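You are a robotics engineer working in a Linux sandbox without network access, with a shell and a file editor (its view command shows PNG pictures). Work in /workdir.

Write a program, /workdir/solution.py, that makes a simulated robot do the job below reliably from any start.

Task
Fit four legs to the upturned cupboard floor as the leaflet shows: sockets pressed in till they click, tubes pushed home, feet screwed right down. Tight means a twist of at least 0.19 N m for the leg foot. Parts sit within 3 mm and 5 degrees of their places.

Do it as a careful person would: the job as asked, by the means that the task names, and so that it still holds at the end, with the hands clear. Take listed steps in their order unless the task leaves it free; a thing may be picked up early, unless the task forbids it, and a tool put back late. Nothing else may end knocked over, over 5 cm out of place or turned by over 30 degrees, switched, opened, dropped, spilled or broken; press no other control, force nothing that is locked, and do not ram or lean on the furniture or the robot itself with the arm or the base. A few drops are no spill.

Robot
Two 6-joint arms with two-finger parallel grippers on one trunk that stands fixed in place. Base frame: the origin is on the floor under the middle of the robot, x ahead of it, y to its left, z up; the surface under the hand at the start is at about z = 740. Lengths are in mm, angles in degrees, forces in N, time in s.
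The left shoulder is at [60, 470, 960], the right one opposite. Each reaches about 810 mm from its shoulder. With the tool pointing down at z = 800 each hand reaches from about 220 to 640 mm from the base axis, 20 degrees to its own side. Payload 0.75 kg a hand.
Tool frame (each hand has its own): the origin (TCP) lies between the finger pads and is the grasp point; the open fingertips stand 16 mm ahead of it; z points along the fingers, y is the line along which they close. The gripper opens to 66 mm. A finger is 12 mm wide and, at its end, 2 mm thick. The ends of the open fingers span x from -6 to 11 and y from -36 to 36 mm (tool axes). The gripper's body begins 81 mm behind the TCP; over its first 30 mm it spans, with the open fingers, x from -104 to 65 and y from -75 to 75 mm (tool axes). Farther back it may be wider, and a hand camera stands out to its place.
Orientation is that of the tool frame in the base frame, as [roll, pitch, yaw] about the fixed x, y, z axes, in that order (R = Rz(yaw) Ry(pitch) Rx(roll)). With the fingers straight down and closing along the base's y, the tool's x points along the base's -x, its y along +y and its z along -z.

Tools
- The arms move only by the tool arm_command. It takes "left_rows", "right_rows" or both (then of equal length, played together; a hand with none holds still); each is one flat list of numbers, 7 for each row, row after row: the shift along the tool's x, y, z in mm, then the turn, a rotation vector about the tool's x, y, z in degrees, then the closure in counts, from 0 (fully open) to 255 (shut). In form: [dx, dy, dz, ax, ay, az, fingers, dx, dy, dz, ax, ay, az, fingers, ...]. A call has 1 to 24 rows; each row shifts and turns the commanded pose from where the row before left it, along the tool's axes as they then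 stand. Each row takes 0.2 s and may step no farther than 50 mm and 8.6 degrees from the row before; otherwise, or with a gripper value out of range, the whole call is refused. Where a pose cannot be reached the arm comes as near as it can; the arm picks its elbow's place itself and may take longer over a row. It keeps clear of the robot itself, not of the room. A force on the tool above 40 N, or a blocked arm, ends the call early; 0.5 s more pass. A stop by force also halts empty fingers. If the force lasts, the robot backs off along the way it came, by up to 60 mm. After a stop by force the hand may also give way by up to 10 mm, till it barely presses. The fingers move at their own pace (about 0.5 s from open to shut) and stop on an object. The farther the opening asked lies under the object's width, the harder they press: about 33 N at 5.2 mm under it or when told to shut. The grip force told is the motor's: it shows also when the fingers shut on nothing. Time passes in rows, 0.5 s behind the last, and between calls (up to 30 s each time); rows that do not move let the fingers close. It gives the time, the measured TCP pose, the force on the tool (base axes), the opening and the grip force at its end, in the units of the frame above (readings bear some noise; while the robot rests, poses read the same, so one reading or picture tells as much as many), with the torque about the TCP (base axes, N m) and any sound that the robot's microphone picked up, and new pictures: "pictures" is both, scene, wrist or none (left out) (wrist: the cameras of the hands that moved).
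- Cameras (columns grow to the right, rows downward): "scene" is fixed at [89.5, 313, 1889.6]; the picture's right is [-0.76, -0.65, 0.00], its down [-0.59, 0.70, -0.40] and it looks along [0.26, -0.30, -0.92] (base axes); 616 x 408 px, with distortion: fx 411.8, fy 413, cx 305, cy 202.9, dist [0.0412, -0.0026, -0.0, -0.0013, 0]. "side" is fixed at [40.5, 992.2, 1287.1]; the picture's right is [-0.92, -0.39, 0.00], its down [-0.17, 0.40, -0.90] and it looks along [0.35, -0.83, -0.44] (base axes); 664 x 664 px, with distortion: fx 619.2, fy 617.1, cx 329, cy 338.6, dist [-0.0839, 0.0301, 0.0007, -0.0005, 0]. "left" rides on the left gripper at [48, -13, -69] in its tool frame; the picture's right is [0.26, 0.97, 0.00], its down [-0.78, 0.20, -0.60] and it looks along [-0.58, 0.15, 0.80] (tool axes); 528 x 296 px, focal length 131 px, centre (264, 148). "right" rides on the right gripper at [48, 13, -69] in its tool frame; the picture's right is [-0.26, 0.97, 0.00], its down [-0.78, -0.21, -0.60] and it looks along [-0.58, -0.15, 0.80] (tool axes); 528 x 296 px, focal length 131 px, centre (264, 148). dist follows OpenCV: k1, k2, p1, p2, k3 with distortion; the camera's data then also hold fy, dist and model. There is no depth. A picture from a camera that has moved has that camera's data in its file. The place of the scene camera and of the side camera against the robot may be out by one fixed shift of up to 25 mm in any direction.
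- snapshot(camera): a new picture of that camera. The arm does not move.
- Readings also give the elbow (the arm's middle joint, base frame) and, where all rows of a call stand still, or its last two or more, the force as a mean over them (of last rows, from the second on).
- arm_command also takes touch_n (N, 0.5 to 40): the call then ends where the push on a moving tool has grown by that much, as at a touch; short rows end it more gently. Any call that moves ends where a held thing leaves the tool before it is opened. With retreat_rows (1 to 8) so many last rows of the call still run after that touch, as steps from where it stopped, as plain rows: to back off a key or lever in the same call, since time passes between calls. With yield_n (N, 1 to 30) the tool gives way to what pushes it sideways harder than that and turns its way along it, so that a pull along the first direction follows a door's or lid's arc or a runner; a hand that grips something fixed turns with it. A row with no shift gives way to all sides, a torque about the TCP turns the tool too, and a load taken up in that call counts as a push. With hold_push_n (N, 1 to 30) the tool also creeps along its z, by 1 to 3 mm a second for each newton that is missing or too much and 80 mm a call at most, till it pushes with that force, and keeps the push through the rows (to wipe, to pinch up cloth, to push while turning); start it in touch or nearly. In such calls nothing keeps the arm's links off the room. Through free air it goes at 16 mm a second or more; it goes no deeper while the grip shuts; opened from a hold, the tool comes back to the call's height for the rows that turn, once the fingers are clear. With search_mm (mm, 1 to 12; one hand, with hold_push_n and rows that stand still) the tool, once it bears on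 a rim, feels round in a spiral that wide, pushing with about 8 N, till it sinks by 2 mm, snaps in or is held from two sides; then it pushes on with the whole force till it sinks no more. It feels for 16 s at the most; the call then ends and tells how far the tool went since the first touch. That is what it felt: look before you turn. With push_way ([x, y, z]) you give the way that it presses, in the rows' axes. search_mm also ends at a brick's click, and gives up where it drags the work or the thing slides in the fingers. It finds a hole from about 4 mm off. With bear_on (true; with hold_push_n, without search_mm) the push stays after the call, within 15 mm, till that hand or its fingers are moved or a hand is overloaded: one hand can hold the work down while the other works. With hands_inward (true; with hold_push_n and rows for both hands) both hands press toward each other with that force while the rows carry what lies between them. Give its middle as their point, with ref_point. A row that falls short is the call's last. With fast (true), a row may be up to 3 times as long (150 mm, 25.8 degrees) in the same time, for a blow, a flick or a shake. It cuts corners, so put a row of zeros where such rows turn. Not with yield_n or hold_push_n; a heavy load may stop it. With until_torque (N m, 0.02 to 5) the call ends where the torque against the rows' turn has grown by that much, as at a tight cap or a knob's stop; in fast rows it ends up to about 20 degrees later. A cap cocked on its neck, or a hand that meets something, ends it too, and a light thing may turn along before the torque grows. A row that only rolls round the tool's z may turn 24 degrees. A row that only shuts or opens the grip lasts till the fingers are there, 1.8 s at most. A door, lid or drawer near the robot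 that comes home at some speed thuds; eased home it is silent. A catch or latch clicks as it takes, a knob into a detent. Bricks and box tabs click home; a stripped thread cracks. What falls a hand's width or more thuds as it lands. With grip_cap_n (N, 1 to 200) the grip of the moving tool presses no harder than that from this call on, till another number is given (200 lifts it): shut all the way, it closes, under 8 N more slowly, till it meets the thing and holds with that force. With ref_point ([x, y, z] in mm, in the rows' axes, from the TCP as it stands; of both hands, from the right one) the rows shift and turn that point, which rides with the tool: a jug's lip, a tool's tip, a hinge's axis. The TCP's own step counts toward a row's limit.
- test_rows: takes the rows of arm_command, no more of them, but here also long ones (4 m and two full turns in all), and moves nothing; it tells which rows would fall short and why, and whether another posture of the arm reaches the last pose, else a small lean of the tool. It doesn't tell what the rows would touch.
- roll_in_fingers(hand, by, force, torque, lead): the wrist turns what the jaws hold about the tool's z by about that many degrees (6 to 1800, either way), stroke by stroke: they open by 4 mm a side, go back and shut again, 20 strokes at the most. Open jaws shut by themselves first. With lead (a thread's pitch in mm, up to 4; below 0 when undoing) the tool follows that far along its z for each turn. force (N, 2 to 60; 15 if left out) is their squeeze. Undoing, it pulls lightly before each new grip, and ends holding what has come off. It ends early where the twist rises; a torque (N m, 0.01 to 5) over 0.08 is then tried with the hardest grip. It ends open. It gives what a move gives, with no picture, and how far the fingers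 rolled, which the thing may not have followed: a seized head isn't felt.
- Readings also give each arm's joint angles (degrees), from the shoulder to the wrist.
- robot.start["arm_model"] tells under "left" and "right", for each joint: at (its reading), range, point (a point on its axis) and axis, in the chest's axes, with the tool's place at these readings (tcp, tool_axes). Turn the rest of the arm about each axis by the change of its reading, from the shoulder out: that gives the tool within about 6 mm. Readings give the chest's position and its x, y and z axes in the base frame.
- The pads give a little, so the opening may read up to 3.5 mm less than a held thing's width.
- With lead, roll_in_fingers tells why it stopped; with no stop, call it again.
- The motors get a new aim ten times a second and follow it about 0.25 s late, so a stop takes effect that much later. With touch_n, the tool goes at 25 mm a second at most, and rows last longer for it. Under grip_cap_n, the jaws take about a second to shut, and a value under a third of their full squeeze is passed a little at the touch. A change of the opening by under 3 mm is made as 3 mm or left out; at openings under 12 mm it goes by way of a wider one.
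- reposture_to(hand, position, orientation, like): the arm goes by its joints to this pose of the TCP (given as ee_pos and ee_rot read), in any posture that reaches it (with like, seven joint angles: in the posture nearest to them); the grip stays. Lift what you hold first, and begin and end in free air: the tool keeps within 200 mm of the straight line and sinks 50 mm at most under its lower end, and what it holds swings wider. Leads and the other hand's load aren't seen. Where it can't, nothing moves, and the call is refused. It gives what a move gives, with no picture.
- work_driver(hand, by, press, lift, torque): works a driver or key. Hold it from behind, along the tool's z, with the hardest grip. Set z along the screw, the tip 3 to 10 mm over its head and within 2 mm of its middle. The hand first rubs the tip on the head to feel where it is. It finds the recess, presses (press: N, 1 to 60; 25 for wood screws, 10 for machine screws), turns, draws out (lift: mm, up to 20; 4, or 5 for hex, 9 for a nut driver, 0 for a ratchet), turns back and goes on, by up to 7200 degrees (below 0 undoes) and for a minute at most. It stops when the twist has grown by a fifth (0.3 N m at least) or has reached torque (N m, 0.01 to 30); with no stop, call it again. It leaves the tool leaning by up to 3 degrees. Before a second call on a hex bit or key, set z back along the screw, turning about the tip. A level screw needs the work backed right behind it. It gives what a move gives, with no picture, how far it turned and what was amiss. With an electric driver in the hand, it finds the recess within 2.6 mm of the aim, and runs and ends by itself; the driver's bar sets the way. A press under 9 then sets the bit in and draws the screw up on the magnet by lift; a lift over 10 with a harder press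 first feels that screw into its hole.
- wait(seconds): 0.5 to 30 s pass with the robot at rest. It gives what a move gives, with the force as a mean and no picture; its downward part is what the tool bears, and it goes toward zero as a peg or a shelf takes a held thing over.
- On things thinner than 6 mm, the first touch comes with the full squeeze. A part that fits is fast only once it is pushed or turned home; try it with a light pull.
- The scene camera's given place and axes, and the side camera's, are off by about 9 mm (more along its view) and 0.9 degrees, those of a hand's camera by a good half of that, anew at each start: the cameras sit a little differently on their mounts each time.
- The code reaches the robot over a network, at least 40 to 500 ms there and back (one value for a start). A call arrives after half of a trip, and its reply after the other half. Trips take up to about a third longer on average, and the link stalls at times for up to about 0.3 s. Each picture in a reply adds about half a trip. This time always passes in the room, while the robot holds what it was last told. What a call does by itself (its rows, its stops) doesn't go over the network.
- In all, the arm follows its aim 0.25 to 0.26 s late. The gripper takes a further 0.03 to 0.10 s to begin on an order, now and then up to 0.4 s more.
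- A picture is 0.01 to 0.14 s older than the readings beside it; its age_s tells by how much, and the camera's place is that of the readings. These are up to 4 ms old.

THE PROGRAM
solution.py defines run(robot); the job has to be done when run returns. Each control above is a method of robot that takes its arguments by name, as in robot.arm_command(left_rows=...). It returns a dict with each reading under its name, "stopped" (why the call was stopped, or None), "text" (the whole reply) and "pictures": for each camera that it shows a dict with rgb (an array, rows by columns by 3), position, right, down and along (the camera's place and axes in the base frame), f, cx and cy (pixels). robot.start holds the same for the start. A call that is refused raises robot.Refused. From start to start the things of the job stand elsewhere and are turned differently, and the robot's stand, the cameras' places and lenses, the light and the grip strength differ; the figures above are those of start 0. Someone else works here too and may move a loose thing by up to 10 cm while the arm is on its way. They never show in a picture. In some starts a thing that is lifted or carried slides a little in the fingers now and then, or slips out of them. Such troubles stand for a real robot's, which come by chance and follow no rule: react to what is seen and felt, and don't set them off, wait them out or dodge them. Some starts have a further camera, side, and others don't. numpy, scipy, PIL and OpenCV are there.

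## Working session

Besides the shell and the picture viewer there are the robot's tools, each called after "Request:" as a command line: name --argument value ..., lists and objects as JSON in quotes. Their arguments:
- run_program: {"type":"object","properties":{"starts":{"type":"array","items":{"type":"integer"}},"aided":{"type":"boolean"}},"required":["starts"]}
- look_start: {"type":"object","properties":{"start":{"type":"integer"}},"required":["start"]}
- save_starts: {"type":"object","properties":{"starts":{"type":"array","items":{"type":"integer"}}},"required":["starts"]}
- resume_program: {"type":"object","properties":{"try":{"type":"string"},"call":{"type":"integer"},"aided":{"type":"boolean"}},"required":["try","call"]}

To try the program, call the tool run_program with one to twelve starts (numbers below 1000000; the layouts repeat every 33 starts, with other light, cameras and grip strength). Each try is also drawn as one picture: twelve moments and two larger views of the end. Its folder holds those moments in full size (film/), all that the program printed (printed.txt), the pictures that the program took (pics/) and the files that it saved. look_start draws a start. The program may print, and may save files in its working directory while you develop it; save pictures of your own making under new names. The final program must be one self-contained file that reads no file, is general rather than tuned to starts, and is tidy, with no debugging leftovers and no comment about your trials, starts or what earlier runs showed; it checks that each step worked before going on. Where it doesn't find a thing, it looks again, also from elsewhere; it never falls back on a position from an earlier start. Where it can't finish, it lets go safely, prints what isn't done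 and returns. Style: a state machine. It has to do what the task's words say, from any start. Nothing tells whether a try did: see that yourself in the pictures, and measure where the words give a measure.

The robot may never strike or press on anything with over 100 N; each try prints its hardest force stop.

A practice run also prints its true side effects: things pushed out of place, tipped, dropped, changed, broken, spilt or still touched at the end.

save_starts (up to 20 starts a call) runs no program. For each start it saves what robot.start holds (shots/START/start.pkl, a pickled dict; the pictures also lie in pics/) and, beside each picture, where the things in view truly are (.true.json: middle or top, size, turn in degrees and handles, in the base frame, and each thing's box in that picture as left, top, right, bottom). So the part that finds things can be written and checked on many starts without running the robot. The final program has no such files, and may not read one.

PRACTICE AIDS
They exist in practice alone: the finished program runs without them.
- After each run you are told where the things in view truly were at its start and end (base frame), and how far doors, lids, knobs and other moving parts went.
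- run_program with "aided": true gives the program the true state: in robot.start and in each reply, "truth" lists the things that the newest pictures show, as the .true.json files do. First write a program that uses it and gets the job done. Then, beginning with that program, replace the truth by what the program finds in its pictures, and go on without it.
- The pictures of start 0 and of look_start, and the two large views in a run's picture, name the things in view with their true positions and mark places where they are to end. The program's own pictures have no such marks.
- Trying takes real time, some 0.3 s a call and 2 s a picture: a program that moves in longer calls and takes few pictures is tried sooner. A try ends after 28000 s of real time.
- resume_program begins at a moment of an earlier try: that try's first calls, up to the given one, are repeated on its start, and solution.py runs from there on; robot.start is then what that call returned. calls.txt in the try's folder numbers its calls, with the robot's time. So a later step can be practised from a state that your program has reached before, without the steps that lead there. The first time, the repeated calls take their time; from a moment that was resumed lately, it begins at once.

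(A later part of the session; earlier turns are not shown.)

```bash
cd /workdir; cat src/i_skills.py
```

```text
# ---------------------------------------------------------------------------------------------
# Skills: looking, picking, placing, fitting, screwing and sliding
# ---------------------------------------------------------------------------------------------

# Poses from which an arm is calibrated: place from the panel's middle (y towards the arm's side),
# height, roll of the hand, lean, and direction of the lean.
CALIBRATION_POSES = [(-20, 80, 990, 0, 0, 0), (-60, 80, 930, -90, 0, 0), (-60, 20, 930, -160, 0, 0),
                     (-80, 130, 930, -40, 25, -70), (0, 80, 930, 0, 25, 0), (-60, 80, 930, 90, 0, 0),
                     (-60, 80, 930, 160, 0, 0), (-80, 150, 930, 40, 25, 70), (-130, 190, 940, 0, -20, 0),
                     (-80, 120, 905, -30, 0, 0)]

# How far above its fitted place a part is when it first meets its seat, and how far it then slips in.
ENTRY = {"socket": 13.0, "tube": 23.0, "foot": 26.0}
FREE_WAY = {"socket": 5.0, "tube": 23.0, "foot": 14.0}
HOVER = 7.0

# A foot's thread, the roll of one stroke, and the torque beyond the wrist's friction (N m) that shows it tight.
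THREAD_DEPTH, THREAD_TURNS = 12.0, 3
STROKE = 315.0
TIGHT_TORQUE = 0.07
MOST_STROKES = 9


def park(arm, planner=None):
    goal = backward(arm.shoulder, pose(tool_down(-88 * arm.sign), arm.shoulder + (10, -255 * arm.sign, 100)))
    if np.abs(goal - arm.q).max() > 3:
        arm.travel(planner.route(arm, goal) if planner else [goal])
        arm.anchor()


def calibration_shots(arm, panel):
    shots = []
    for x, y, z, roll, lean, direction in CALIBRATION_POSES:
        place = np.array([*transform(panel, (x, y * arm.sign, 0))[:2], z])
        rotation = tool_down(bearing(arm, place) + direction * arm.sign, lean) @ rot_z((roll + direction) * arm.sign)
        limit = 545 + WRIST_TO_TCP * np.sin(np.radians(lean)) * np.cos(np.radians(direction)) - max(0, z - 930) / 2
        place -= heading(bearing(arm, place)) * max(0.0, distance_from(arm, place) - limit)
        arm.travel([arm.calibration.joints(pose(rotation, place))])
        picture = arm.picture()
        shots.append((arm.q, picture))
    return shots


class Skills:
    """What an arm can do on the table; each skill checks its result and raises Trouble if it fails."""

    def __init__(self, world):
        self.world, self.planner = world, Planner(world)

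    def go(self, arm, tool):
        arm.travel(self.planner.route(arm, arm.calibration.joints(tool)))

    # --- looking -----------------------------------------------------------------------------

    def look_at(self, arm, point, distance=200.0, aside=0.0):
        """A view of a point from above, or None if the arm has no place for it."""
        for lean in (0, 15, 30, 45):
            rotation = from_rotvec(heading(bearing(arm, point)) * aside) @ tool_down(bearing(arm, point), lean)
            tool = backed_off(pose(rotation, point), distance)
            if self.planner.easiest(arm, [[tool]], arm.opening, arm.held):
                self.go(arm, tool)
                return arm.look()
        return None

    def sweep(self, arm, count):
        """Views of all the table that is nearer to this arm than to the other; each count has its own."""
        views = []
        for ring, radius in enumerate((300, 470, 640)):
            for angle in np.arange(-80 - 11 * (count % 3), 60, np.degrees(230 / radius))[::(-1) ** ring]:
                point = np.array([*(arm.shoulder + radius * heading(angle * arm.sign))[:2], LIP_Z])
                if self.world.inside_table(point) > -10 and point[1] * arm.sign > -40:
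                    views.append(self.look_at(arm, point))
        return [view for view in views if view]

    def look_around(self, arm, point):
        """Looks at a place from two sides and notes the loose parts there."""
        point = np.array([*point[:2], LIP_Z])
        views = [view for view in (self.look_at(arm, point, 190.0, aside) for aside in (15, -15)) if view]
        if views:
            self.see_panel(views[-1], point)
            update_parts(views, self.world, point, 160.0)

    def see_panel(self, view, near, load=None, guess=None):
        """The panel as this view shows it, truest at the place near, or None; the world takes it over."""
        busy = view.blocked | view.mask(outline_of(self.world.parts() + ([load] if load else [])), grow=3)
        pivot, believed = np.array([*near[:2], BOARD_Z]), self.world.panel
        starts = [shifted(believed, (x, y, 0)) for x in (0, -10, 10) for y in (0, -10, 10)]
        options = []
        for start in starts + ([] if guess is None else [guess]):
            fit = align([view], lambda v, frame: panel_edges(v, frame, busy), start, pivot,
                        (0.4, 0.4, 2, 8, 8, 2), (7, 5, 3, 2, 2))
            shift = transform(fit.frame @ inverse(believed), pivot) - pivot
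            support = panel_support(view, fit.frame, busy)
            if support > 0.4 and fit.share > 0.6 and abs(shift[2]) < 6:
                options.append((support + fit.share - 0.01 * min(np.linalg.norm(shift), 20), fit.frame))
        if not options:
            return None
        frame = max(options, key=lambda option: option[0])[1]
        self.world.panel = levelled(frame)
        return frame

    def locate_panel(self, arm):
        """Looks for the panel from above, also where it has been moved."""
        believed = self.world.panel
        for aside, towards_arm in ((0, 0), (15, 80), (-15, 160)):
            point = transform(believed, (-30, towards_arm * arm.sign, 0))
            if view := self.look_at(arm, point, 230.0, aside):
                guess = search_panel(view, believed, 180, 18)
                if self.see_panel(view, point, arm.held and arm.load, guess) is not None:
                    return
        raise Trouble("the panel is not in sight")

    def see_load(self, arm, view):
        """Measures how the held part sits between the fingers."""
        tool = arm.tool
        others = outline_of(self.world.parts() + [lip_of(self.world.panel)])
        fit = None
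        for slides in ([0], [-5, 5, 10, 16]):
            fits = [align_part([view], Part(arm.held.kind, shifted(arm.load.frame, -UP * slide)), others,
                               (0.7, 5, 0.7, 4, 0.7, 4), (6, 4, 3, 2, 2), tool[:3, :3]) for slide in slides]
            fit = max(fits + ([fit] if fit else []), key=lambda f: f.share)
            if fit.share > 0.75:
                break
        if fit.share > 0.45:
            arm.held = Part(arm.held.kind, inverse(tool) @ fit.frame)

    def see_seat(self, view, hole, load):
        """Finds a bare hole, or the socket in it, and shifts the panel to agree; tells whether it is in sight."""
        world = self.world
        kind = "socket" if world.legs[hole] else "hole"
        seat = standing(kind, *world.hole(hole, FITTED_Z[kind]))
        others = outline_of(world.parts(but=seat) + [load, lip_of(world.panel)])
        starts = [np.zeros(3)] + [8 * heading(angle) for angle in range(0, 360, 60)]
        fits = [align_part([view], Part(kind, shifted(seat.frame, start)), others, (0.3, 0.3, 0.3, 6, 6, 0.5),
                           (5, 3, 2, 2), floor=BOARD_Z) for start in starts]
        fit = max(fits, key=lambda f: f.found * f.share)
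        if fit.found < 24 or fit.share < 0.6:
            return False
        world.panel = shifted(world.panel, (fit.frame[:3, 3] - seat.centre) * (1, 1, 0))
        return True

    def see_fallen(self, arm, hole, kind):
        """Notes a part that has fallen into the seat for which it was meant."""
        world = self.world
        view = self.look_at(arm, world.hole(hole, FITTED_Z[kind]), 110.0, 15)
        if view is None or self.see_panel(view, world.hole(hole)) is None:
            return
        others = outline_of(world.parts() + [lip_of(world.panel)])
        fits = [align_part([view], standing(kind, *world.hole(hole, FITTED_Z[kind] + height)), others,
                           (2, 2, 2, 2, 2, 4), (4, 3, 2, 2), floor=BOARD_Z) for height in (0, 6, 12)]
        fit = max(fits, key=lambda f: f.share)
        part = Part(kind, fit.frame)
        if fit.found > 15 and fit.share > 0.7 and world.on_seat(part):
            world.loose.append(part)

    def feel_height(self, arm):
        """Touches a bare place with the shut fingers and corrects the arm's height by it."""
        spots, rooms = self.planner.free_spots(standing("tube", 0, 0, 0), True, ())
        radii = distance_from(arm, spots)
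        costs = np.abs(radii - 470) + 9 * np.maximum(0, radii - 570) + np.maximum(0, 80 - rooms) - 8 * spots[:, 2]
        spot = spots[np.argmin(costs)]
        tool = pose(tool_down(bearing(arm, spot)), spot + UP * FINGERTIP_Z)
        arm.open(PUSH_OPENING)
        arm.travel(self.planner.route(arm, within_reach(arm, shifted(tool, UP * 190))))
        self.go(arm, shifted(tool, UP * 22))
        arm.settle(shifted(tool, UP * 12), tolerance=3.0)
        arm.lower(24.0)
        arm.press(11)
        error = arm.tool[2, 3] - tool[2, 3]
        if abs(error) < 7.0:
            arm.calibration = arm.calibration.raised(-error)
        arm.relax()
        arm.advance(UP * 40, 12)
        arm.travel([within_reach(arm, shifted(tool, UP * 190))])
        arm.open()

    # --- picking and placing -----------------------------------------------------------------

    def approach(self, grasp):
        """Goes to a part and looks; gives it, or None if it is not as thought, which the world then knows."""
        arm, world, planned = grasp.arm, self.world, grasp.part
        arm.open(grasp.opening)
        self.go(arm, backed_off(grasp.tool, 55))
        if not world.on_seat(planned):
            update_parts([arm.look()], world, planned.centre, 70.0)
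        if world.like(planned) is None:
            self.look_around(arm, planned.centre)
            if world.like(planned):
                self.go(arm, backed_off(grasp.tool, 55))
        return world.like(planned)

    def pick(self, grasp):
        """Picks a part up; False if the grasp has to be planned anew."""
        arm, world, part = grasp.arm, self.world, self.approach(grasp)
        if part is None:
            return False
        tool = motion_between(grasp.part, upright_if_nearly(part)) @ grasp.tool
        way, short = tool[:3, 2], 26.0 if abs(grasp.pitch) > 20 else 23.0
        if self.planner.room([tool, backed_off(tool, short)], grasp.opening, but=part).min() < -1.5:
            return False
        arm.settle(backed_off(tool, short + 4), way, tolerance=2.5)
        fit = align_part([arm.look()], part, outline_of(world.parts(but=part) + [lip_of(world.panel)]),
                         (2, 2, 2, 4, 4, 2), (5, 3, 2, 2), floor=world.floor(part.centre))
        if fit.share < 0.45:
            arm.advance(-30 * way, 12)
            self.look_around(arm, part.centre)
            return False
        seen = Part(part.kind, fit.frame)
        tool[:3, 3] = transform(seen.frame, UP * GRIP_AT[part.kind][abs(grasp.pitch) > 90])
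        arm.settle(backed_off(tool, short + 2), way, tolerance=1.3)
        if arm.advance_to(tool, way, 9.0) > 5.0:
            raise Trouble(f"the fingers did not get down around the {part.kind}")
        arm.shut()
        if not -4.5 < arm.opening - grasp.width < 2.5:
            raise Trouble(f"the fingers did not close on the {part.kind} as they should")
        held = seen.moved(inverse(arm.tool))
        centred = about(held.centre, turn_onto(held.axis, held.axis * (1, 0, 1)), (0, -held.centre[1], 0))
        arm.held = held.moved(centred)
        world.loose.remove(part)
        arm.advance(UP * 30, 8)
        return True

    def posture(self, arm, target, hover, outlook=None):
        """The tool pose in which the held part is to be put at a target."""
        tool = self.planner.placing(arm, arm.held, target, arm.opening + 10, hover=hover, outlook=outlook)
        if tool is None:
            raise Trouble(f"no posture for placing the {target.kind}")
        return tool

    def bring(self, arm, target, gap, tolerance):
        """Brings the held part exactly to a gap above the target."""
        arm.settle(shifted(arm.tool_for(target), UP * gap), tip=arm.tip, tolerance=tolerance)

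    def let_go(self, arm, opening, rise=45.0):
        arm.relax()
        arm.open(opening)
        arm.advance(-rise * arm.tool[:3, 2], 10)

    def lower_until_it_rests(self, arm):
        gap = arm.load.points()[:, 2].min() - self.world.floor(arm.load.centre)
        if gap > 20:
            arm.advance(-UP * (gap - 15), 8)
        arm.lower(min(gap, 20) + 18)

    def set_down(self, arm, target, opening):
        self.go(arm, shifted(self.posture(arm, target, 28.0), UP * 28))
        self.see_load(arm, arm.look())
        self.bring(arm, target, 10.0, 3.0)
        self.lower_until_it_rests(arm)
        self.world.loose.append(arm.load)
        self.let_go(arm, opening)

    def get_clear(self, arm):
        """Takes the load off a hand, lets go of what it does not properly hold, and backs it off."""
        held, arm.held = arm.held, None
        arm.relax()
        arm.rest()
        if held and arm.grips:
            arm.held = held
        else:
            arm.open(min(FULL_OPENING, arm.opening + 16))
        arm.travel([within_reach(arm, shifted(arm.tool, UP * 40) if arm.held else backed_off(arm.tool, 45))])
        arm.anchor()

    # --- fitting -----------------------------------------------------------------------------

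    def see_target(self, arm, hole, gap=None):
        """Looks at the held part and its seat, from a gap above it; gives the part as it is to be fitted."""
        kind = arm.held.kind
        for _ in range(3):
            if gap:
                self.bring(arm, self.viewpoint(arm, hole, arm.tool), gap, 3.0)
            view = arm.look()
            self.see_load(arm, view)
            if self.see_seat(view, hole, arm.load):
                return standing(kind, *self.world.hole(hole, FITTED_Z[kind]))
            self.world.mishaps.append(arm.tool)
            self.locate_panel(arm)
            self.carry_to_seat(arm, hole)
        raise Trouble("the seat is not in plain sight")

    def viewpoint(self, arm, hole, tool):
        """The held part at the mouth of its seat; a socket beside it, so that the camera sees the hole."""
        kind = arm.held.kind
        aside = -40.0 * (kind == "socket") * unit(tool[:3, :2] @ arm.calibration.given_mount[:2, 3] * (1, 1, 0))
        return standing(kind, *self.world.hole(hole, FITTED_Z[kind] + ENTRY[kind]) + aside)

    def carry_to_seat(self, arm, hole):
        kind = arm.held.kind
        above = standing(kind, *self.world.hole(hole, FITTED_Z[kind] + ENTRY[kind]))
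        tool = self.posture(arm, above, 24.0, self.world.corner_way(hole))
        place = tool[:3, 3] + self.viewpoint(arm, hole, tool).centre - above.centre + UP * 24
        self.go(arm, arm.calibration.tool(within_reach(arm, pose(tool[:3, :3], place))))

    def fit(self, arm, hole):
        """Lowers the held part into its seat, a little aside at each new try, and pushes it home."""
        kind = arm.held.kind
        push_home = {"socket": self.press_socket, "tube": self.push_tube, "foot": self.start_foot}[kind]
        self.carry_to_seat(arm, hole)
        self.see_target(arm, hole)
        for nudge in [np.zeros(3)] * 2 + [2.0 * heading(angle) for angle in range(0, 360, 72)]:
            seat = self.see_target(arm, hole, HOVER + 1)
            entry = Part(kind, shifted(seat.frame, nudge + UP * ENTRY[kind]))
            self.bring(arm, entry, HOVER, 1.2)
            arm.advance_to(shifted(arm.tool_for(entry), UP * 1.5), -UP, 4.0, arm.tip, 0.8)
            if kind == "socket":
                arm.sound = None
            for attempt in range(2):
                if attempt:
                    arm.stir(1.1 if kind == "foot" else 1.6)
                arm.lower(arm.load.centre[2] - entry.centre[2] + FREE_WAY[kind] + 4.0)
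                inside = arm.load.centre[2] < entry.centre[2] - FREE_WAY[kind] / 2
                if inside:
                    break
            if push_home(arm, seat, inside):
                self.world.legs[hole].append(kind)
                self.keep_clicked(arm)
                self.let_go(arm, min(FULL_OPENING, arm.opening + 21))
                return
            arm.relax()
            arm.advance(UP * (entry.centre[2] + HOVER + 6 - arm.load.centre[2]), 6)
        raise Trouble(f"the {kind} does not go into its seat")

    def press_socket(self, arm, _seat, inside):
        arm.press(14, 22, 29, 36, until=CLICK)
        for extra in (12, 24) if inside else ():
            if arm.sound != CLICK:
                arm.press(20, 34, until=CLICK)
                arm.shove(extra)
        return arm.sound == CLICK

    def push_tube(self, arm, seat, inside):
        if inside:
            arm.press(15, 28)
        return arm.load.centre[2] < seat.centre[2] + 3.0

    def start_foot(self, arm, seat, inside):
        if inside:
            arm.press(12)
        return arm.load.centre[2] < seat.centre[2] + THREAD_DEPTH + 4.0

    def keep_clicked(self, arm):
        """Presses on the gripped leg if its socket has been levered out."""
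        if arm.sound == UNCLICK:
            arm.sound = None
            self.press_socket(arm, None, True)

    # --- screwing ----------------------------------------------------------------------------

    def see_foot(self, arm, hole):
        """Looks down on the foot of a leg, with the board behind it."""
        world = self.world
        for turn in (0, 60, -60):
            above = world.hole(hole, FITTED_Z["foot"] + THREAD_DEPTH + GRIP_AT["foot"][0] + 26)
            way = rot_z(turn) @ world.corner_way(hole)
            roll = (bearing(arm, above) - np.degrees(np.arctan2(way[1], way[0]))) % 360 - 180
            tool = pose(tool_down(bearing(arm, above)) @ rot_z(np.clip(roll, -STROKE / 2, STROKE / 2)), above)
            self.go(arm, tool)
            arm.settle(tool, tolerance=3.0)
            view, place = arm.look(), world.hole(hole, FITTED_Z["foot"])
            others = [part for part in world.parts() if np.linalg.norm((part.centre - place)[:2]) > 30]
            fits = [align_part([view], standing("foot", *(place + UP * height)), outline_of(others + [lip_of(world.panel)]),
                               (0.5, 0.5, 0.5, 4, 4, 4), (6, 4, 3, 2, 2)) for height in np.linspace(0, THREAD_DEPTH, 3)]
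            fit = max(fits, key=lambda f: f.share)
            if fit.share > 0.6:
                return Part("foot", fit.frame)
            self.locate_panel(arm)
        if not world.strokes[hole]:
            world.legs[hole].remove("foot")
        raise Trouble("the foot is not on its tube")

    def grip_foot(self, arm, foot, roll):
        """Grips a foot on its tube from above, on its axis and with the hand rolled so far."""
        grip = transform(foot.frame, UP * GRIP_AT["foot"][0])
        tool = pose(tool_down(bearing(arm, grip)) @ rot_z(roll), grip)
        arm.roll(arm.calibration.joints(tool)[5] - arm.q[5])
        arm.settle(backed_off(tool, 26), tolerance=1.2)
        if arm.advance_to(tool, -UP, 9.0, tolerance=1.0) > 4.0:
            raise Trouble("the fingers did not get down around the foot")
        arm.shut()
        if not -4.5 < arm.opening - grip_width("foot", GRIP_AT["foot"][0]) < 2.5:
            raise Trouble("the fingers did not close on the foot as they should")

    def screw(self, arm, hole):
        """Gives a foot one stroke: a long one while it runs down its thread, then a short, hard one.

        The tube is loose in its socket and only takes the twist while it is pressed down.
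        """
        world = self.world
        arm.open()
        foot = self.see_foot(arm, hole)
        if hole in world.seated and foot.centre[2] < FITTED_Z["foot"] + THREAD_DEPTH / 2:
            world.seated.remove(hole)
            self.grip_foot(arm, foot, np.clip(arm.q[5] - 20, -STROKE / 2, STROKE / 2 - 110))
            arm.press(22, 34)
            arm.roll(45)
            if arm.twist(60, TIGHT_TORQUE):
                world.tight.add(hole)
        else:
            self.grip_foot(arm, foot, -STROKE / 2)
            arm.press(18)
            before = arm.tool[2, 3]
            arm.roll(STROKE)
            if before - arm.tool[2, 3] < 2.3 and (world.strokes[hole] + 1) * STROKE > THREAD_TURNS * 360:
                world.seated.add(hole)
        world.strokes[hole] += 1
        self.keep_clicked(arm)
        self.let_go(arm, FULL_OPENING, 36.0)
        if world.strokes[hole] >= MOST_STROKES and hole not in world.tight:
            print(f"Not sure: the foot of leg {hole + 1} may not be tight")
            world.tight.add(hole)

    # --- sliding the panel -------------------------------------------------------------------

    def slide_panel(self, push):
        """Puts the shut fingers behind an edge of the panel and pushes it."""
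        arm, world, before = push.arm, self.world, self.world.panel
        arm.open(PUSH_OPENING)
        self.go(arm, shifted(push.start, UP * 35))
        arm.settle(shifted(push.start, UP * 18), tolerance=2.0)
        if arm.advance_to(push.start, -UP, 9.0, tolerance=3.0) > 7.0:
            raise Trouble("the fingers did not get down behind the panel")
        riding_up = np.tan(np.radians(max(0.0, push.slope - 20)))
        arm.drag(push.end[:3, 3], 6.0 * (unit(push.way) - UP * riding_up))
        world.panel = shifted(before, push.way)
        arm.relax()
        arm.advance(UP * 35 - unit(push.way) * 8, 10)
        self.locate_panel(arm)
        if (world.panel - before)[:3, 3] @ unit(push.way) < 0.5 * np.linalg.norm(push.way) - 4:
            raise Trouble("the panel does not slide")
```

```bash
cd /workdir; cat src/j_job.py src/z_debug.py
```

```text
# ---------------------------------------------------------------------------------------------
# The state machine
# ---------------------------------------------------------------------------------------------

MOST_STEPS = 260
MOST_TROUBLES = 24


class State(enum.Enum):
    PREPARE = enum.auto()
    SURVEY = enum.auto()
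    CHOOSE = enum.auto()
    SLIDE = enum.auto()
    PICK = enum.auto()
    SET_DOWN = enum.auto()
    FIT = enum.auto()
    SCREW = enum.auto()
    RECOVER = enum.auto()
    FINISH = enum.auto()
    DONE = enum.auto()


class Job:
    """Each state is a method that does one step and gives the next state."""

    def __init__(self, robot):
        self.robot = robot
        self.arms = [Arm(robot, "left"), Arm(robot, "right")]
        self.world = self.skills = self.planner = self.home = None
        self.grasp = self.hole = self.target = self.panel_goal = None
        self.troubles, self.levelled = [], []
        self.steps = self.surveys = self.slides = 0

    def run(self, state=State.PREPARE):
        while state is not State.DONE:
            state = self.step(state)

    def step(self, state):
        self.steps += 1
        if self.steps > MOST_STEPS or len(self.troubles) > MOST_TROUBLES:
            state = State.FINISH
        try:
            return getattr(self, state.name.lower())()
        except (Trouble, self.robot.Refused) as trouble:
            self.troubles.append(trouble)
            if self.world:
                self.world.mishaps.append(self.arm.tool)
            return State.RECOVER

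    def take_over(self, arm):
        """Readies an arm for a step; the other one is parked."""
        if arm is not self.arm:
            park(self.arm, self.planner)
            self.arm = arm
        arm.anchor()

    def prepare(self):
        """Finds the panel, calibrates both arms on it and maps the table."""
        for arm in self.arms:
            arm.anchor()
            park(arm)
        picture = self.robot.snapshot(camera="scene")["pictures"]["scene"]
        scene = View(picture, camera_pose(picture))
        fit = find_panel(scene)
        if fit.share < 0.5:
            raise Trouble("the panel is not in sight")
        panel, spread = levelled(fit.frame), (25, 25, 2)
        for arm in self.arms:
            shots = calibration_shots(arm, panel)
            park(arm)
            arm.calibration, panel, agreeing = calibrate(arm.calibration, shots, panel, spread)
            if agreeing < 6:
                raise Trouble(f"the {arm.side} arm's pictures of the panel do not agree")
            spread = (2, 2, 0.3)
        scene.camera = panel @ inverse(fit.frame) @ scene.camera
        self.home, self.world = panel, map_table(scene, panel)
        self.world.loose = find_parts([scene], self.world, panel[:3, 3], 750.0)
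        self.skills = Skills(self.world)
        self.planner = self.skills.planner
        return State.SURVEY

    def survey(self):
        """Looks over the whole table with both hands."""
        views = []
        for arm in sorted(self.arms, key=lambda a: a is not self.arm):
            self.take_over(arm)
            if arm not in self.levelled:
                self.levelled.append(arm)
                self.skills.feel_height(arm)
            views += self.skills.sweep(arm, self.surveys)
        self.surveys += 1
        self.world.loose = find_parts(views, self.world, self.world.panel[:3, 3], 750.0)
        return State.CHOOSE

    def places(self, panel):
        """The holes that are next in turn, each with an arm that reaches it on a panel in this pose."""
        tasks = self.world.tasks()
        return [(hole, arm) for kind, hole in tasks for arm in self.arms
                if kind == tasks[0][0] and workable(self.world, panel, hole, kind, arm)]

    def choose(self):
        """Decides on the next step."""
        world, tasks = self.world, self.world.tasks()
        if not tasks:
            self.panel_goal = self.home
            return State.SLIDE if np.linalg.norm((world.panel - self.home)[:3, 3]) > 28 else State.FINISH
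        kind, places = tasks[0][0], self.places(world.panel)
        for hole, arm in sorted(places, key=lambda place: distance_from(place[1], world.hole(place[0]))):
            if kind in world.legs[hole]:
                self.take_over(arm)
                self.hole = hole
                return State.SCREW
        holes = {hole for k, hole in tasks if k == kind}
        if holes != {hole for hole, _ in places}:
            self.panel_goal = best_panel_pose(world, self.home, tasks, self.arms)
            then = {hole for hole, _ in self.places(self.panel_goal)}
            if (then == holes and self.slides < 5) or (then and not places):
                return State.SLIDE
        if not places:
            raise Trouble("the panel cannot be brought within reach")
        parts = [upright_if_nearly(part) for part in world.loose if part.kind == kind]
        if not parts:
            raise Trouble(f"no loose {kind} is in sight")
        workers = [arm for arm in self.arms if any(arm is worker for _, worker in places)]
        direct = [(grasp.cost + np.linalg.norm(part.centre - world.hole(hole)) / 200, grasp, hole)
                  for part in parts for grasp in self.planner.grasps(part, workers, [0])
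                  for hole, arm in places if arm is grasp.arm]
        if direct:
            _, self.grasp, self.hole = min(direct, key=lambda option: option[0])
            self.target = None
            return State.PICK
        parts.sort(key=lambda part: min(distance_from(arm, part.centre) for arm in self.arms))
        return self.move_part(self.planner.bringing(parts, workers, self.arms), f"no {kind} can be reached")

    def move_part(self, plan, complaint):
        if plan is None:
            raise Trouble(complaint)
        self.grasp, self.target = plan
        return State.PICK

    def slide(self):
        """Clears the panel's way, part by part, and then slides the panel."""
        world, goal = self.world, self.panel_goal
        swept = [footprint(pose(goal[:3, :3], place)) for place in np.linspace(world.panel[:3, 3], goal[:3, 3], 6)]
        for part in world.loose:
            low = part.points() * (1, 1, 0) + UP * (TABLE_Z + 5)
            if min(box.distance(low).min() for box in swept[1:]) < 9:
                plan = self.planner.clearing(part, self.arms, on_panel=False, keep_clear=swept)
                return self.move_part(plan, f"a {part.kind} is in the panel's way")
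        self.skills.locate_panel(self.arm)
        pushes = [push for arm in self.arms if (push := self.planner.pushing(arm, goal))]
        if not pushes:
            raise Trouble("no posture for sliding the panel")
        push = min(pushes, key=lambda option: option.cost + (option.arm is not self.arm))
        self.take_over(push.arm)
        self.slides += 1
        self.skills.slide_panel(push)
        return State.CHOOSE

    def pick(self):
        self.take_over(self.grasp.arm)
        if not self.skills.pick(self.grasp):
            self.world.mishaps.append(self.grasp.tool)
            return State.SURVEY if self.world.missing() else State.CHOOSE
        return State.FIT if self.target is None else State.SET_DOWN

    def set_down(self):
        self.skills.set_down(self.arm, self.target, self.grasp.opening)
        return State.CHOOSE

    def fit(self):
        self.skills.fit(self.arm, self.hole)
        self.slides = 0
        return State.CHOOSE

    def screw(self):
        self.skills.screw(self.arm, self.hole)
        return State.CHOOSE

    def recover(self):
        """Backs the hand off, finds the panel and the parts again, and puts down what the hand holds."""
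        if self.world is None:
            return State.PREPARE
        arm, world, place = self.arm, self.world, self.arm.tool[:3, 3]
        self.skills.get_clear(arm)
        self.skills.locate_panel(arm)
        if arm.held:
            held = replace(self.grasp, part=arm.load, tool=arm.tool)
            plan = self.planner.staging([held], [arm]) or self.planner.staging([held], [arm], tilt=LYING[arm.held.kind])
            if plan is None:
                raise Trouble(f"there is no place for the {arm.held.kind}")
            self.target = plan[1]
            return State.SET_DOWN
        if world.missing() and self.grasp and self.target is None and self.grasp.part.kind not in world.legs[self.hole]:
            self.skills.see_fallen(arm, self.hole, self.grasp.part.kind)
        if not any(map(world.on_seat, world.loose)):
            self.skills.look_around(arm, place)
        return State.SURVEY if world.missing() else State.CHOOSE

    def finish(self):
        """Lets go, parks the arms and tells what is not done."""
        for arm in self.arms if self.world else ():
            with contextlib.suppress(Trouble, self.robot.Refused):
                if arm.held:
                    self.skills.lower_until_it_rests(arm)
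                    self.skills.let_go(arm, FULL_OPENING)
            with contextlib.suppress(Trouble, self.robot.Refused):
                park(arm, self.planner)
        tasks = self.world.tasks() if self.world else [(kind, hole) for kind in KINDS for hole in range(len(HOLES))]
        if tasks:
            print("Not done:", ", ".join(f"{kind} of leg {hole + 1}" for kind, hole in tasks))
            print("Last trouble:", self.troubles[-1] if self.troubles else "too many steps")
        return State.DONE


def run(robot):
    Job(robot).run()


# ======================= development hooks (never part of the final file) =======================
import copy, inspect, os, pickle, time, traceback
np.set_printoptions(precision=1, suppress=True, linewidth=220, floatmode='fixed')
class DEV:
    fits = []
    calls = 0; t = 0; log = None; looks = []; job = None; truth = None; stop = None; cpu = 0; halt_on_trouble = False; most = 99
def note(*a):
    print(*a, file=DEV.log, flush=True)
def _things(r):
    T = r.get('truth')
    return None if not T else T if isinstance(T, list) else T['things']
def _fmt(t): return '%s(%.0f,%.0f,%.1f t%d y%.0f)' % (t['name'].split()[-1][:4], *t['centre'][:2], np.mean(t['foot_top_z']) if t['tilt'] < 2 else t['centre'][2], t['tilt'], t['yaw'])
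def _p(p): return '%s(%.1f,%.1f,%.1f t%.1f)' % (p.kind[:4], *p.centre, p.tilt)
class Spy:
    def __init__(s, robot): s._r = robot; s.start = robot.start; s.Refused = robot.Refused
    def __getattr__(s, name):
        f = getattr(s._r, name)
        def g(**k):
            r = f(**k); DEV.calls += 1; DEV.t = r.get('time', DEV.t); DEV.truth = _things(r) or DEV.truth; return r
        return g
_read = Arm.read
def _dbg_read(self, r):
    _read(self, r)
    if not hasattr(self, 'aim') or DEV.log is None: return
    names = [f.function for f in inspect.stack(0)[1:9]]
    names = [n for n in names if n not in ('send', 'follow', 'step', 'run', '_dbg_step', 'wrapped', '_dbg_look', '<genexpr>', '<listcomp>', 'picture')][:2]
    T = self.tool
    note('%4d %6.1f %s %-26s P %6.1f %6.1f %5.1f z %5.1f %5.1f q6 %4.0f F %5.1f %5.1f %5.1f M %5.2f e %s g %.1f' % (DEV.calls, DEV.t, self.side[0], '<'.join(names)[:26], *T[:3, 3], *np.degrees(T[:2, 2]), self.q[5], *self.force, r[self.side + '_moment'][2], self.aim - self.q, self.opening), r.get('heard', ''), r.get('stopped') or '')
    if r.get('pictures') and _things(r):
        note('       TRUE', ' '.join(_fmt(t) for t in _things(r) if 'panel' in t['name'] or np.linalg.norm((np.array(t['centre']) - T[:3, 3] - 30 * T[:3, 2])[:2]) < 60))
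Arm.read = _dbg_read
_look = Arm.look
def _dbg_look(self):
    v = _look(self); w = DEV.job.world
    DEV.looks.append(dict(call=DEV.calls, side=self.side, q=self.q.copy(), opening=self.opening, held=self.held and (self.held.kind, self.held.frame), truth=DEV.truth,
        cal=self.calibration.values.copy(), panel=w.panel.copy(), loose=[(p.kind, p.frame) for p in w.loose], legs=copy.deepcopy(w.legs), tag=inspect.stack(0)[1].function))
    return v
Arm.look = _dbg_look
def _wrap(owner, name, show):
    f = getattr(owner, name) if owner else globals()[name]
    def wrapped(*a, **k):
        t0 = time.process_time(); r = f(*a, **k); note('       %s %.1fs' % (name, time.process_time() - t0), show(r, *a)); return r
    setattr(owner, name, wrapped) if owner else globals().__setitem__(name, wrapped)
_wrap(None, 'find_parts', lambda r, *a: ' '.join(_p(p) for p in r))
_wrap(None, 'calibrate', lambda r, *a: (r[0].values, r[1][:3, 3], round(yaw_of(r[1]), 2), r[2]))
_wrap(Skills, 'see_panel', lambda r, s, *a: None if r is None else (r[:3, 3], to_rotvec(r[:3, :3])))
_wrap(Skills, 'see_load', lambda r, s, arm, v: (arm.held.centre, np.degrees(arm.held.axis[:2]), _p(arm.load), 'share %.2f' % DEV.fit.share))
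_wrap(Arm, 'twist', lambda r, *a: r)
_wrap(Calibration, 'raised', lambda r, c, h: round(h, 2))
_wrap(Skills, 'see_foot', lambda r, *a: _p(r))
_wrap(Skills, 'see_seat', lambda r, s, v, h, l: (r, s.world.hole(h)[:2], max((f.found, round(f.share, 2)) for f in DEV.fits[-7:])))
_ap = align_part
def align_part(*a, **k):
    DEV.fit = f = _ap(*a, **k); DEV.fits = DEV.fits[-9:] + [f]
    if inspect.stack(0)[1].function in ('pick',): note('       align_part', _p(Part(a[1].kind, f.frame)), f.found, '%.2f' % f.share)
    return f
def _state_of(job):
    import io
    class P(pickle.Pickler):
        def persistent_id(s, o): return 'robot' if isinstance(o, Spy) else o.__name__ if isinstance(o, type) and o.__name__ in globals() and o.__module__ == Job.__module__ else None
    b = io.BytesIO(); P(b).dump(job); return b.getvalue()
def _job_from(data, robot):
    import io
    class U(pickle.Unpickler):
        def persistent_load(s, i): return robot if i == 'robot' else globals()[i]
    return U(io.BytesIO(data)).load()
_step = Job.step
def _dbg_step(self, state):
    if state.name == 'RECOVER' and len(self.troubles) > DEV.most: return State.DONE
    DEV.states.append((DEV.calls, state.name, _state_of(self))); n = len(self.troubles)
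    g = self.grasp
    note('=== %s call %d t %.0f' % (state.name, DEV.calls, DEV.t), ('%s %s pitch %d open %d -> %s' % (g.arm.side, _p(g.part), g.pitch, g.opening, _p(self.target) if self.target else 'hole %s' % self.hole)) if state.name == 'PICK' else (self.panel_goal[:2, 3], self.world.panel[:2, 3]) if state.name == 'SLIDE' else '')
    nxt = _step(self, state)
    if len(self.troubles) > n:
        note('!!! TROUBLE', self.troubles[-1]); print('t%d #%d %s: %s' % (DEV.t, DEV.calls, state.name, str(self.troubles[-1])[:90]))
        if DEV.halt_on_trouble: return State.DONE
    if DEV.stop and DEV.stop(self, nxt): return State.DONE
    return nxt
Job.step = _dbg_step
def dev_run(robot, body=None):
    DEV.log = open('log.txt', 'w'); DEV.states = []; robot = Spy(robot); state = State.PREPARE
    try:
        if robot.start['time'] > 0:
            src, call = RESUME[:2]
            for c, name, data in pickle.load(open('/workdir/runs/%s/dev.pkl' % src, 'rb'))['states']:
                if c == call and name != 'START' and (len(RESUME) < 3 or name == RESUME[2]): job, state = _job_from(data, robot), State[name]
            DEV.calls = call; DEV.t = robot.start['time']
        else: job = Job(robot)
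        DEV.job = job; DEV.states.append((DEV.calls, 'START', _state_of(job)))
        body(job, state) if body else job.run(state)
        print('end t%d calls %d legs %s' % (DEV.t, DEV.calls, [len(l) for l in job.world.legs] if job.world else None))
    except Exception:
        note(traceback.format_exc()); print(traceback.format_exc()[-500:])
    finally:
        pickle.dump(dict(states=DEV.states, looks=DEV.looks), open('dev.pkl', 'wb'))
def run(robot): dev_run(robot)
```

```bash
cd /workdir; cat src/h_planning.py
```

```text
# ---------------------------------------------------------------------------------------------
# Planning routes, grasps and places
# ---------------------------------------------------------------------------------------------

HAND_BLOCKS = [((-40, -76, -110), (30, 76, -64)), ((30, -38, -100), (66, 38, -64)), ((-122, -35, -145), (-40, 35, -85))]
LONGEST_SPAN = 598.0

# Where along its axis a part is gripped from above and, when it is upside down, from below.
GRIP_AT = {"socket": (19.0, -5.0), "tube": (45.0, -47.0), "foot": (15.5, -8.0)}
PITCHES = (0, 15, -15, 30, -30, 38, 45, -45, 50, 55, -55, 125, -125, 135, -135, 150, -150)
LYING = {"socket": 111, "tube": 90, "foot": 78}
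SPINS = np.arange(0, 360, 15)

# A push that passes the panel's centre of weight turns it by its length times the miss over this area.
CENTRE_OF_WEIGHT, TURNING_AREA = np.array([0.0, -18.0, 0.0]), 45000.0
PUSH_OPENING, PUSH_DEPTH = 3.0, 10.0


@functools.lru_cache(maxsize=None)
def hand_shape(opening):
    """Points on the hand in the tool's frame, each with the distance that it has to keep."""
    points = []
    for side in (-1, 1):
        tip, root = finger_corners(opening, side).reshape(2, 4, 3)
        for share in (0, 0.08, 0.18, 0.3, 0.45, 0.6, 0.8, 1):
            ring = tip + (root - tip) * share
            points += [(*point, 6 * share) for point in [*ring, *(ring[:2] + ring[2:]) / 2]]
    for low, high in HAND_BLOCKS:
        axes = [np.linspace(a, b, int((b - a) / 24) + 2) for a, b in zip(low, high)]
        points += [(*point, 8) for point in itertools.product(*axes)]
    points += [(0, 0, -z, 58) for z in (140, 170, 200, 230)]
    return np.array(points)


def grip_width(kind, height):
    return 2 * max(radius for radius, low, high in SHAPES[kind] if low <= height <= high)


def reach(arm, tool):
    """The joint angles for a tool pose, or None if the arm does not reach it with ease."""
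    if np.linalg.norm(tool[:3, 3] - tool[:3, 2] * WRIST_TO_TCP - arm.calibration.shoulder) > LONGEST_SPAN:
        return None
    q = arm.calibration.joints(tool)
    easy = -60 < q[1] < 68.5 and q[2] < 160 and abs(q[3]) < 100 and 14 < q[4] < 120 and abs(q[5]) < 168
    return q if easy else None


def strain(q):
    """A cost for postures with a stretched elbow, a straight wrist or a far rolled hand."""
    return max(0, 50 - q[2]) / 6 + max(0, 35 - q[4]) / 6 + abs(q[3]) / 30 + abs(q[5]) / 60


def within_reach(arm, tool):
    """The joint angles for the tool pose, drawn towards the shoulder as far as needed."""
    inward = unit((arm.shoulder - tool[:3, 3]) * (1, 1, 0))
    for distance in range(0, 300, 10):
        q = reach(arm, shifted(tool, inward * distance))
        if q is not None:
            return q
    return arm.calibration.joints(tool)


def upright_if_nearly(part):
    return standing(part.kind, *part.centre) if part.tilt < 8 else part


def backed_off(tool, distance):
    return shifted(tool, -distance * tool[:3, 2])


def bearing(arm, point):
    return np.degrees(np.arctan2(*(point - arm.calibration.shoulder)[1::-1]))


def distance_from(arm, point):
    return np.linalg.norm((point - arm.calibration.shoulder)[..., :2], axis=-1)


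@dataclass
class Grasp:
    """A tool pose at a part, with the width to be gripped and the opening for the approach."""
    arm: Arm
    part: Part
    tool: np.ndarray
    pitch: float
    width: float
    opening: float
    cost: float

    @property
    def held(self):
        return self.part.moved(inverse(self.tool))


@dataclass
class Push:
    """A tool pose at the panel's edge, the way to push it, and the slope of the fingers' side there."""
    arm: Arm
    tool: np.ndarray
    way: np.ndarray
    slope: float
    cost: float

    @property
    def start(self):
        return shifted(self.tool, -9 * unit(self.way))

    @property
    def end(self):
        return shifted(self.tool, self.way + 3 * unit(self.way))


def against_edge(rotation, edge, ahead):
    """The pose in which the fingers reach below a point of an edge and touch it, and their side's slope."""
    tips, roots = np.concatenate([finger_corners(PUSH_OPENING, side).reshape(2, 4, 3) for side in (-1, 1)], 1) @ rotation.T
    sides = unit(roots - tips)
    touching = tips + sides * ((tips[:, 2].min() + PUSH_DEPTH - tips[:, 2]) / sides[:, 2])[:, None]
    first = np.argmax(touching @ ahead)
    return pose(rotation, edge - touching[first]), np.degrees(np.arctan2(sides[first] @ ahead, sides[first, 2]))


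class Planner:
    """Finds postures and routes that keep the hand and its load clear of everything known."""

    def __init__(self, world):
        self.world = world

    def room(self, tools, opening, held=None, but=None):
        """For each tool pose, how far the hand and its load are from touching something."""
        shape = hand_shape(int(round(opening)))
        if held:
            body = np.vstack([np.linspace(*np.split(solid[::2], 2), 5).reshape(-1, 3) for solid in held.solids()])
            shape = np.vstack([shape, np.c_[body, np.full(len(body), 2.0)]])
        tools = np.array(tools)
        points = shape[:, :3] @ tools[:, :3, :3].transpose(0, 2, 1) + tools[:, None, :3, 3]
        gaps = np.minimum(points[..., 2] - TABLE_Z, 90.0)
        for thing in self.world.blocks() + self.world.parts(but):
            corners = np.vstack(thing.solids())
            near = np.all((points > corners.min(0) - 90) & (points < corners.max(0) + 90), axis=-1)
            gaps[near] = np.minimum(gaps[near], thing.distance(points[near]))
        return np.min(gaps - shape[:, 3], axis=1)

    def route(self, arm, goal):
        """Postures that lead to the goal: straight, or by way of places as little higher as needed."""
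        ends = [arm.tool, arm.calibration.tool(goal)]
        end_rooms = self.room(ends, arm.opening, arm.held)

        def margins(postures):
            """The least room on the way beyond what is wanted, which grows away from the ends, and the least room."""
            tools = []
            for a, b in zip([arm.q, *postures], postures):
                tools += map(arm.calibration.tool, np.linspace(a, b, 2 + int(np.abs(b - a) @ (8, 8, 6, 3, 3, 2) / 22)))
            rooms = self.room(tools, arm.opening, arm.held)
            aways = np.linalg.norm(np.array(tools)[:, None, :2, 3] - np.array(ends)[:, :2, 3], axis=-1)
            return np.min(rooms - np.minimum(20.0, np.min(end_rooms - 2.0 + 0.4 * aways, axis=1))), rooms.min()

        best = (*margins([goal]), [goal])
        for lift, inward in itertools.product((0, 30, 60, 100, 140, 180, 230), (0, 90)):
            if best[0] >= 0:
                break
            height = max(end[2, 3] for end in ends) + lift
            ways = [within_reach(arm, shifted(end, UP * (height - end[2, 3]))) for end in ends]
            if inward:
                middle = arm.calibration.tool(np.mean(ways, 0))
                ways.insert(1, within_reach(arm, shifted(middle, -inward * heading(bearing(arm, middle[:3, 3])))))
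            if all(reach(arm, arm.calibration.tool(q)) is not None for q in ways):
                best = max(best, (*margins([*ways, goal]), [*ways, goal]), key=lambda option: option[0])
        if best[1] < min(*end_rooms, 0.0) - 5.0:
            raise Trouble(f"no free way for the {arm.side} hand")
        return best[2]

    def easiest(self, arm, options, opening, held=None, but=None, extras=None):
        """Of some options, each a list of tool poses, the index and cost of the best; None if none will do."""
        postures = [[reach(arm, tool) for tool in tools] for tools in options]
        possible = [k for k, qs in enumerate(postures) if all(q is not None for q in qs)]
        if not possible:
            return None
        rooms = self.room([tool for k in possible for tool in options[k]], opening, held, but)
        rooms = rooms.reshape(len(possible), -1).min(1)
        costs = [(max(map(strain, postures[k])) + max(0, 10 - room) / 2 + self.ill_luck(options[k][0])
                  + (extras[k] if extras else 0), k) for k, room in zip(possible, rooms) if room > 0.5]
        return min(costs)[::-1] if costs else None

    def ill_luck(self, tool):
        """A cost for tool poses like those at which something went wrong."""
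        return 3.0 * sum(np.linalg.norm((tool - mishap)[:3, 3]) < 70 and angle_between(tool[:3, 0], mishap[:3, 0]) < 25
                         for mishap in self.world.mishaps)

    def grasp(self, arm, part, pitch):
        """The best grasp in which the tool is pitched so much against the part's axis, or None."""
        height = GRIP_AT[part.kind][abs(pitch) > 90]
        width = grip_width(part.kind, height)
        tools = [part.frame @ pose(tool_down(spin, pitch), UP * height) for spin in SPINS]
        tools = [tool for tool in tools if angle_between(tool[:3, 2], -UP) < 64]
        options = [[tool, backed_off(tool, 25), backed_off(tool, 55), shifted(tool, UP * 35)] for tool in tools]
        for opening in sorted({min(FULL_OPENING, width + extra) for extra in (20, 12)}, reverse=True):
            best = self.easiest(arm, options, opening, but=part)
            if best:
                tool = tools[best[0]]
                cost = best[1] + min(abs(pitch), 180 - abs(pitch)) / 12 + angle_between(tool[:3, 2], -UP) / 20
                return Grasp(arm, part, tool, pitch, width, opening, cost)
        return None

    def placing(self, arm, held, target, opening, but=None, hover=30.0, outlook=None):
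        """The best tool pose in which the held part is the target, with the camera towards the outlook, or None."""
        tools = [target.frame @ pose(rot_z(spin)) @ inverse(held.frame) for spin in SPINS]
        tools = [tool for tool in tools if angle_between(tool[:3, 2], -UP) < 64]
        options = [[tool, shifted(tool, UP * hover), backed_off(tool, hover)] for tool in tools]
        sides = [tool[:3, :2] @ arm.calibration.given_mount[:2, 3] for tool in tools]
        extras = [0 if outlook is None else max(0, angle_between(side, outlook) - 15) / 12 for side in sides]
        best = self.easiest(arm, options, opening, but=but, extras=extras)
        return tools[best[0]] if best else None

    def pushing(self, arm, goal):
        """The best push with the shut fingers on an edge that moves the panel towards the goal, or None."""
        panel = self.world.panel
        wanted = transform(inverse(panel), goal[:3, 3])
        axis = int(abs(wanted[1]) > abs(wanted[0]))
        ahead = np.eye(3)[axis] * np.sign(wanted[axis])
        across, distance = np.cross(UP, ahead), abs(wanted[axis])
        slant = np.clip(wanted @ across / distance, -0.25, 0.25)
        block = footprint(panel)
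        depth = abs((block.low if wanted[axis] > 0 else block.high)[axis] - CENTRE_OF_WEIGHT[axis])
        steer = np.clip(np.radians(yaw_of(panel) - yaw_of(goal)) * TURNING_AREA / distance, -60, 60)
        way, outward = panel[:3, :3] @ (ahead + across * slant), -panel[:3, :3] @ ahead
        for miss in range(0, 141, 20):
            pushes = []
            for aside, lean, roll in itertools.product({miss, -miss}, range(0, 43, 6), (0, 25, -25, 60, -60, 100, -100, 150, -150)):
                edge = transform(panel, CENTRE_OF_WEIGHT - ahead * depth + across * (steer + aside - slant * depth))
                edge[2] = LIP_Z if ahead[1] > 0 else BOARD_Z
                for azimuth in (bearing(arm, edge), np.degrees(np.arctan2(outward[1], outward[0]))):
                    tool, slope = against_edge(tool_down(azimuth, lean) @ rot_z(roll), edge, -outward)
                    length = min(distance, np.radians(4) * TURNING_AREA / max(miss, 1))
                    push = Push(arm, tool, way * length, slope, miss / 8 + lean / 15)
                    if reach(arm, push.end) is not None:
                        pushes.append(push)
            best = self.easiest(arm, [[push.start, shifted(push.start, UP * 35)] for push in pushes], PUSH_OPENING,
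                                extras=[push.cost for push in pushes])
            if best:
                return replace(pushes[best[0]], cost=best[1])
        return None

    def free_spots(self, part, on_panel, keep_clear):
        """Level places with room for a part to stand, and how much room each has; a foot may stand on a rack."""
        world = self.world
        spots = level_grid(pose(), (200, 700), (-700, 700), 20.0).reshape(-1, 3)
        on_board = board_of(world.panel).lies_under(spots, -25) & on_panel
        spots[:, 2] = np.where(on_board, BOARD_Z, TABLE_Z)
        room = np.where(on_board, np.inf, board_of(world.panel).distance(spots + UP * 10))
        for rack in world.racks:
            room = np.minimum(room, rack.distance(spots + UP * 10))
        for rack in world.racks if part.kind == "foot" else ():
            spots = np.vstack([spots, transform(rack.frame, [(x, 0, 0) for x in range(-120, 121, 20)])])
        room = np.minimum(np.r_[room, np.full(len(spots) - len(room), 40.0)], world.inside_table(spots) - 15.0)
        for thing in [lip_of(world.panel), ROBOT_DECK, *world.leaflets, *world.parts(but=part), *keep_clear]:
            room = np.minimum(room, thing.distance(spots + UP * 10))
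        for index in range(len(HOLES)):
            room = np.minimum(room, np.linalg.norm(spots - world.hole(index), axis=1))
        return spots[room > 38], room[room > 38]

    def grasps(self, part, arms, pitches=PITCHES):
        return [grasp for arm in arms for pitch in pitches if (grasp := self.grasp(arm, part, pitch))]

    def places_for(self, grasp, spots, rooms, taker, lean, tilt):
        """Some spots, each with its cost, that both the grasping arm and a taker with a lean can reach."""
        own_lean = abs(abs(grasp.pitch) - tilt)
        spans = [distance_from(arm, spots) - WRIST_TO_TCP * np.sin(np.radians(angle))
                 for arm, angle in ((grasp.arm, own_lean), (taker, lean))]
        far, near = np.max(spans, 0), np.min(spans, 0)
        costs = (grasp.cost + np.linalg.norm(spots - grasp.part.centre, axis=1) / 150 + np.maximum(0, 90 - rooms) / 12
                 + np.maximum(0, far - 520) / 15 + np.maximum(0, 330 - near) / 20)
        chosen = []
        for k in np.argsort(costs):
            if far[k] < 574 and own_lean < 60 and all(np.linalg.norm(spots[k] - spot) > 25 for _, spot in chosen):
                chosen.append((costs[k], spots[k]))
            if len(chosen) == 8:
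                break
        return chosen

    def staging(self, grasps, takers, lean=0, tilt=0, on_panel=True, keep_clear=()):
        """One of the grasps, and a place to set its part down where a taker gets it with so much lean."""
        if not grasps:
            return None
        part = grasps[0].part
        spots, rooms = self.free_spots(part, on_panel, keep_clear)
        options = [(cost, grasp, taker, spot) for grasp in grasps for taker in takers
                   for cost, spot in self.places_for(grasp, spots, rooms, taker, lean, tilt)]
        for _, grasp, taker, spot in sorted(options, key=lambda option: option[0]):
            for turn in (180, 135, -135, 90, -90, 0) if tilt else (0,):
                target = resting(part.kind, tilt, bearing(grasp.arm, spot) + turn, spot)
                if (self.placing(grasp.arm, grasp.held, target, grasp.opening, but=part) is not None
                        and self.without(part).grasps(target, [taker], (45, -45, 55, -55) if tilt else (lean,))):
                    return grasp, target
        return None

    def bringing(self, parts, workers, arms):
        """A grasp and a place that bring one of the parts nearer to being fitted by a worker."""
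        options = [self.grasps(part, arms) for part in parts]
        for grasps in options:
            if plan := self.staging(grasps, workers):
                return plan
        for grasps in options:
            reachers = {grasp.arm for grasp in grasps}
            leans = () if reachers & set(workers) else (30, 45)
            for lean in leans:
                if plan := self.staging(grasps, workers, lean):
                    return plan
            if all(grasp.pitch for grasp in grasps) and (plan := self.staging(grasps, arms)):
                return plan
        for part, grasps in zip(parts, options):
            if part.tilt > 100 and (plan := self.staging(grasps, arms, tilt=LYING[part.kind])):
                return plan
        for part in parts:
            around = [Box(pose(None, part.centre), (-100, -100, -100), (100, 100, 100))]
            for other in sorted(self.without(part).world.loose, key=lambda p: np.linalg.norm(p.centre - part.centre)):
                if around[0].lies_under(other.centre, 25) and (plan := self.clearing(other, arms, keep_clear=around)):
                    return plan
        return None

    def clearing(self, part, arms, **where):
        """A grasp and a place that take a part out of the way."""
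        grasps = self.grasps(upright_if_nearly(part), arms)
        return self.staging(grasps, arms, **where) or self.staging(grasps, arms, tilt=LYING[part.kind], **where)

    def without(self, part):
        others = self.world.parts(but=part)
        return Planner(replace(self.world, loose=[other for other in self.world.loose if other in others]))


# How far from a shoulder each kind of part is fitted, and how far its hole may overhang the table.
WORK_RADIUS = {"socket": 580.0, "tube": 572.0, "foot": 566.0}
OVERHANG = {"socket": 8.0, "tube": 18.0, "foot": 8.0}


def workable(world, panel, hole, kind, arm, margin=0.0):
    """Whether an arm can fit a part of this kind at a hole, with the panel in this pose."""
    place = transform(panel, (*HOLES[hole], 0.0))
    return (220 < distance_from(arm, place) < WORK_RADIUS[kind] - margin
            and world.inside_table(place) + TABLE_TRIM > margin - OVERHANG[kind])


def footprint(panel):
    """The block that the panel with its lip takes up on the table."""
    return Box(panel, lip_of(panel).low, board_of(panel).high)


def merit(world, panel, tasks, arms, margin):
    """Counts the tasks that can be done on a panel in this pose: the next kind foremost, handovers least."""
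    total = 0
    for kind in KINDS:
        able = np.array([[workable(world, panel, hole, kind, arm, margin) for arm in arms] for k, hole in tasks if k == kind])
        if len(able):
            near = [sum(part.kind == kind and distance_from(arm, part.centre) < 730 for part in world.loose) for arm in arms]
            doable = able.any(1).sum()
            total += (110 if kind == tasks[0][0] else 10) * doable + min(doable, np.minimum(able.sum(0), near).sum())
    return total


def best_panel_pose(world, home, tasks, arms):
    """The place between the racks at which the panel serves the tasks (kind, hole) best."""
    deck = [(ROBOT_DECK.high[0] + 28, y, TABLE_Z) for y in range(-300, 301, 50)]
    rim = np.vstack([deck] + [np.linspace(*rack.solids()[0][[k, k + 4]], 12) for rack in world.racks for k in (0, 2)])
    options = [(-np.inf, world.panel)]
    for x, y in itertools.product(np.arange(-175, 60, 5), np.arange(-35, 36, 5)):
        place = transform(home, (x, y, 0))
        way = np.abs(place - world.panel[:3, 3])
        turn = np.clip(yaw_of(home) - yaw_of(world.panel), -way.max() / 20, way.max() / 20)
        panel = pose(rot_z(turn) @ world.panel[:3, :3], place)
        if way.max() > 7 and world.inside_table(place) > 12 and footprint(panel).distance(rim).min() > 10:
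            score = merit(world, panel, tasks, arms, 5.0) + 0.015 * merit(world, panel, tasks, arms, 13.0)
            options.append((score - 0.02 * way[0] - 0.04 * (way[1] + abs(y)), panel))
    return max(options, key=lambda option: option[0])[1]
```

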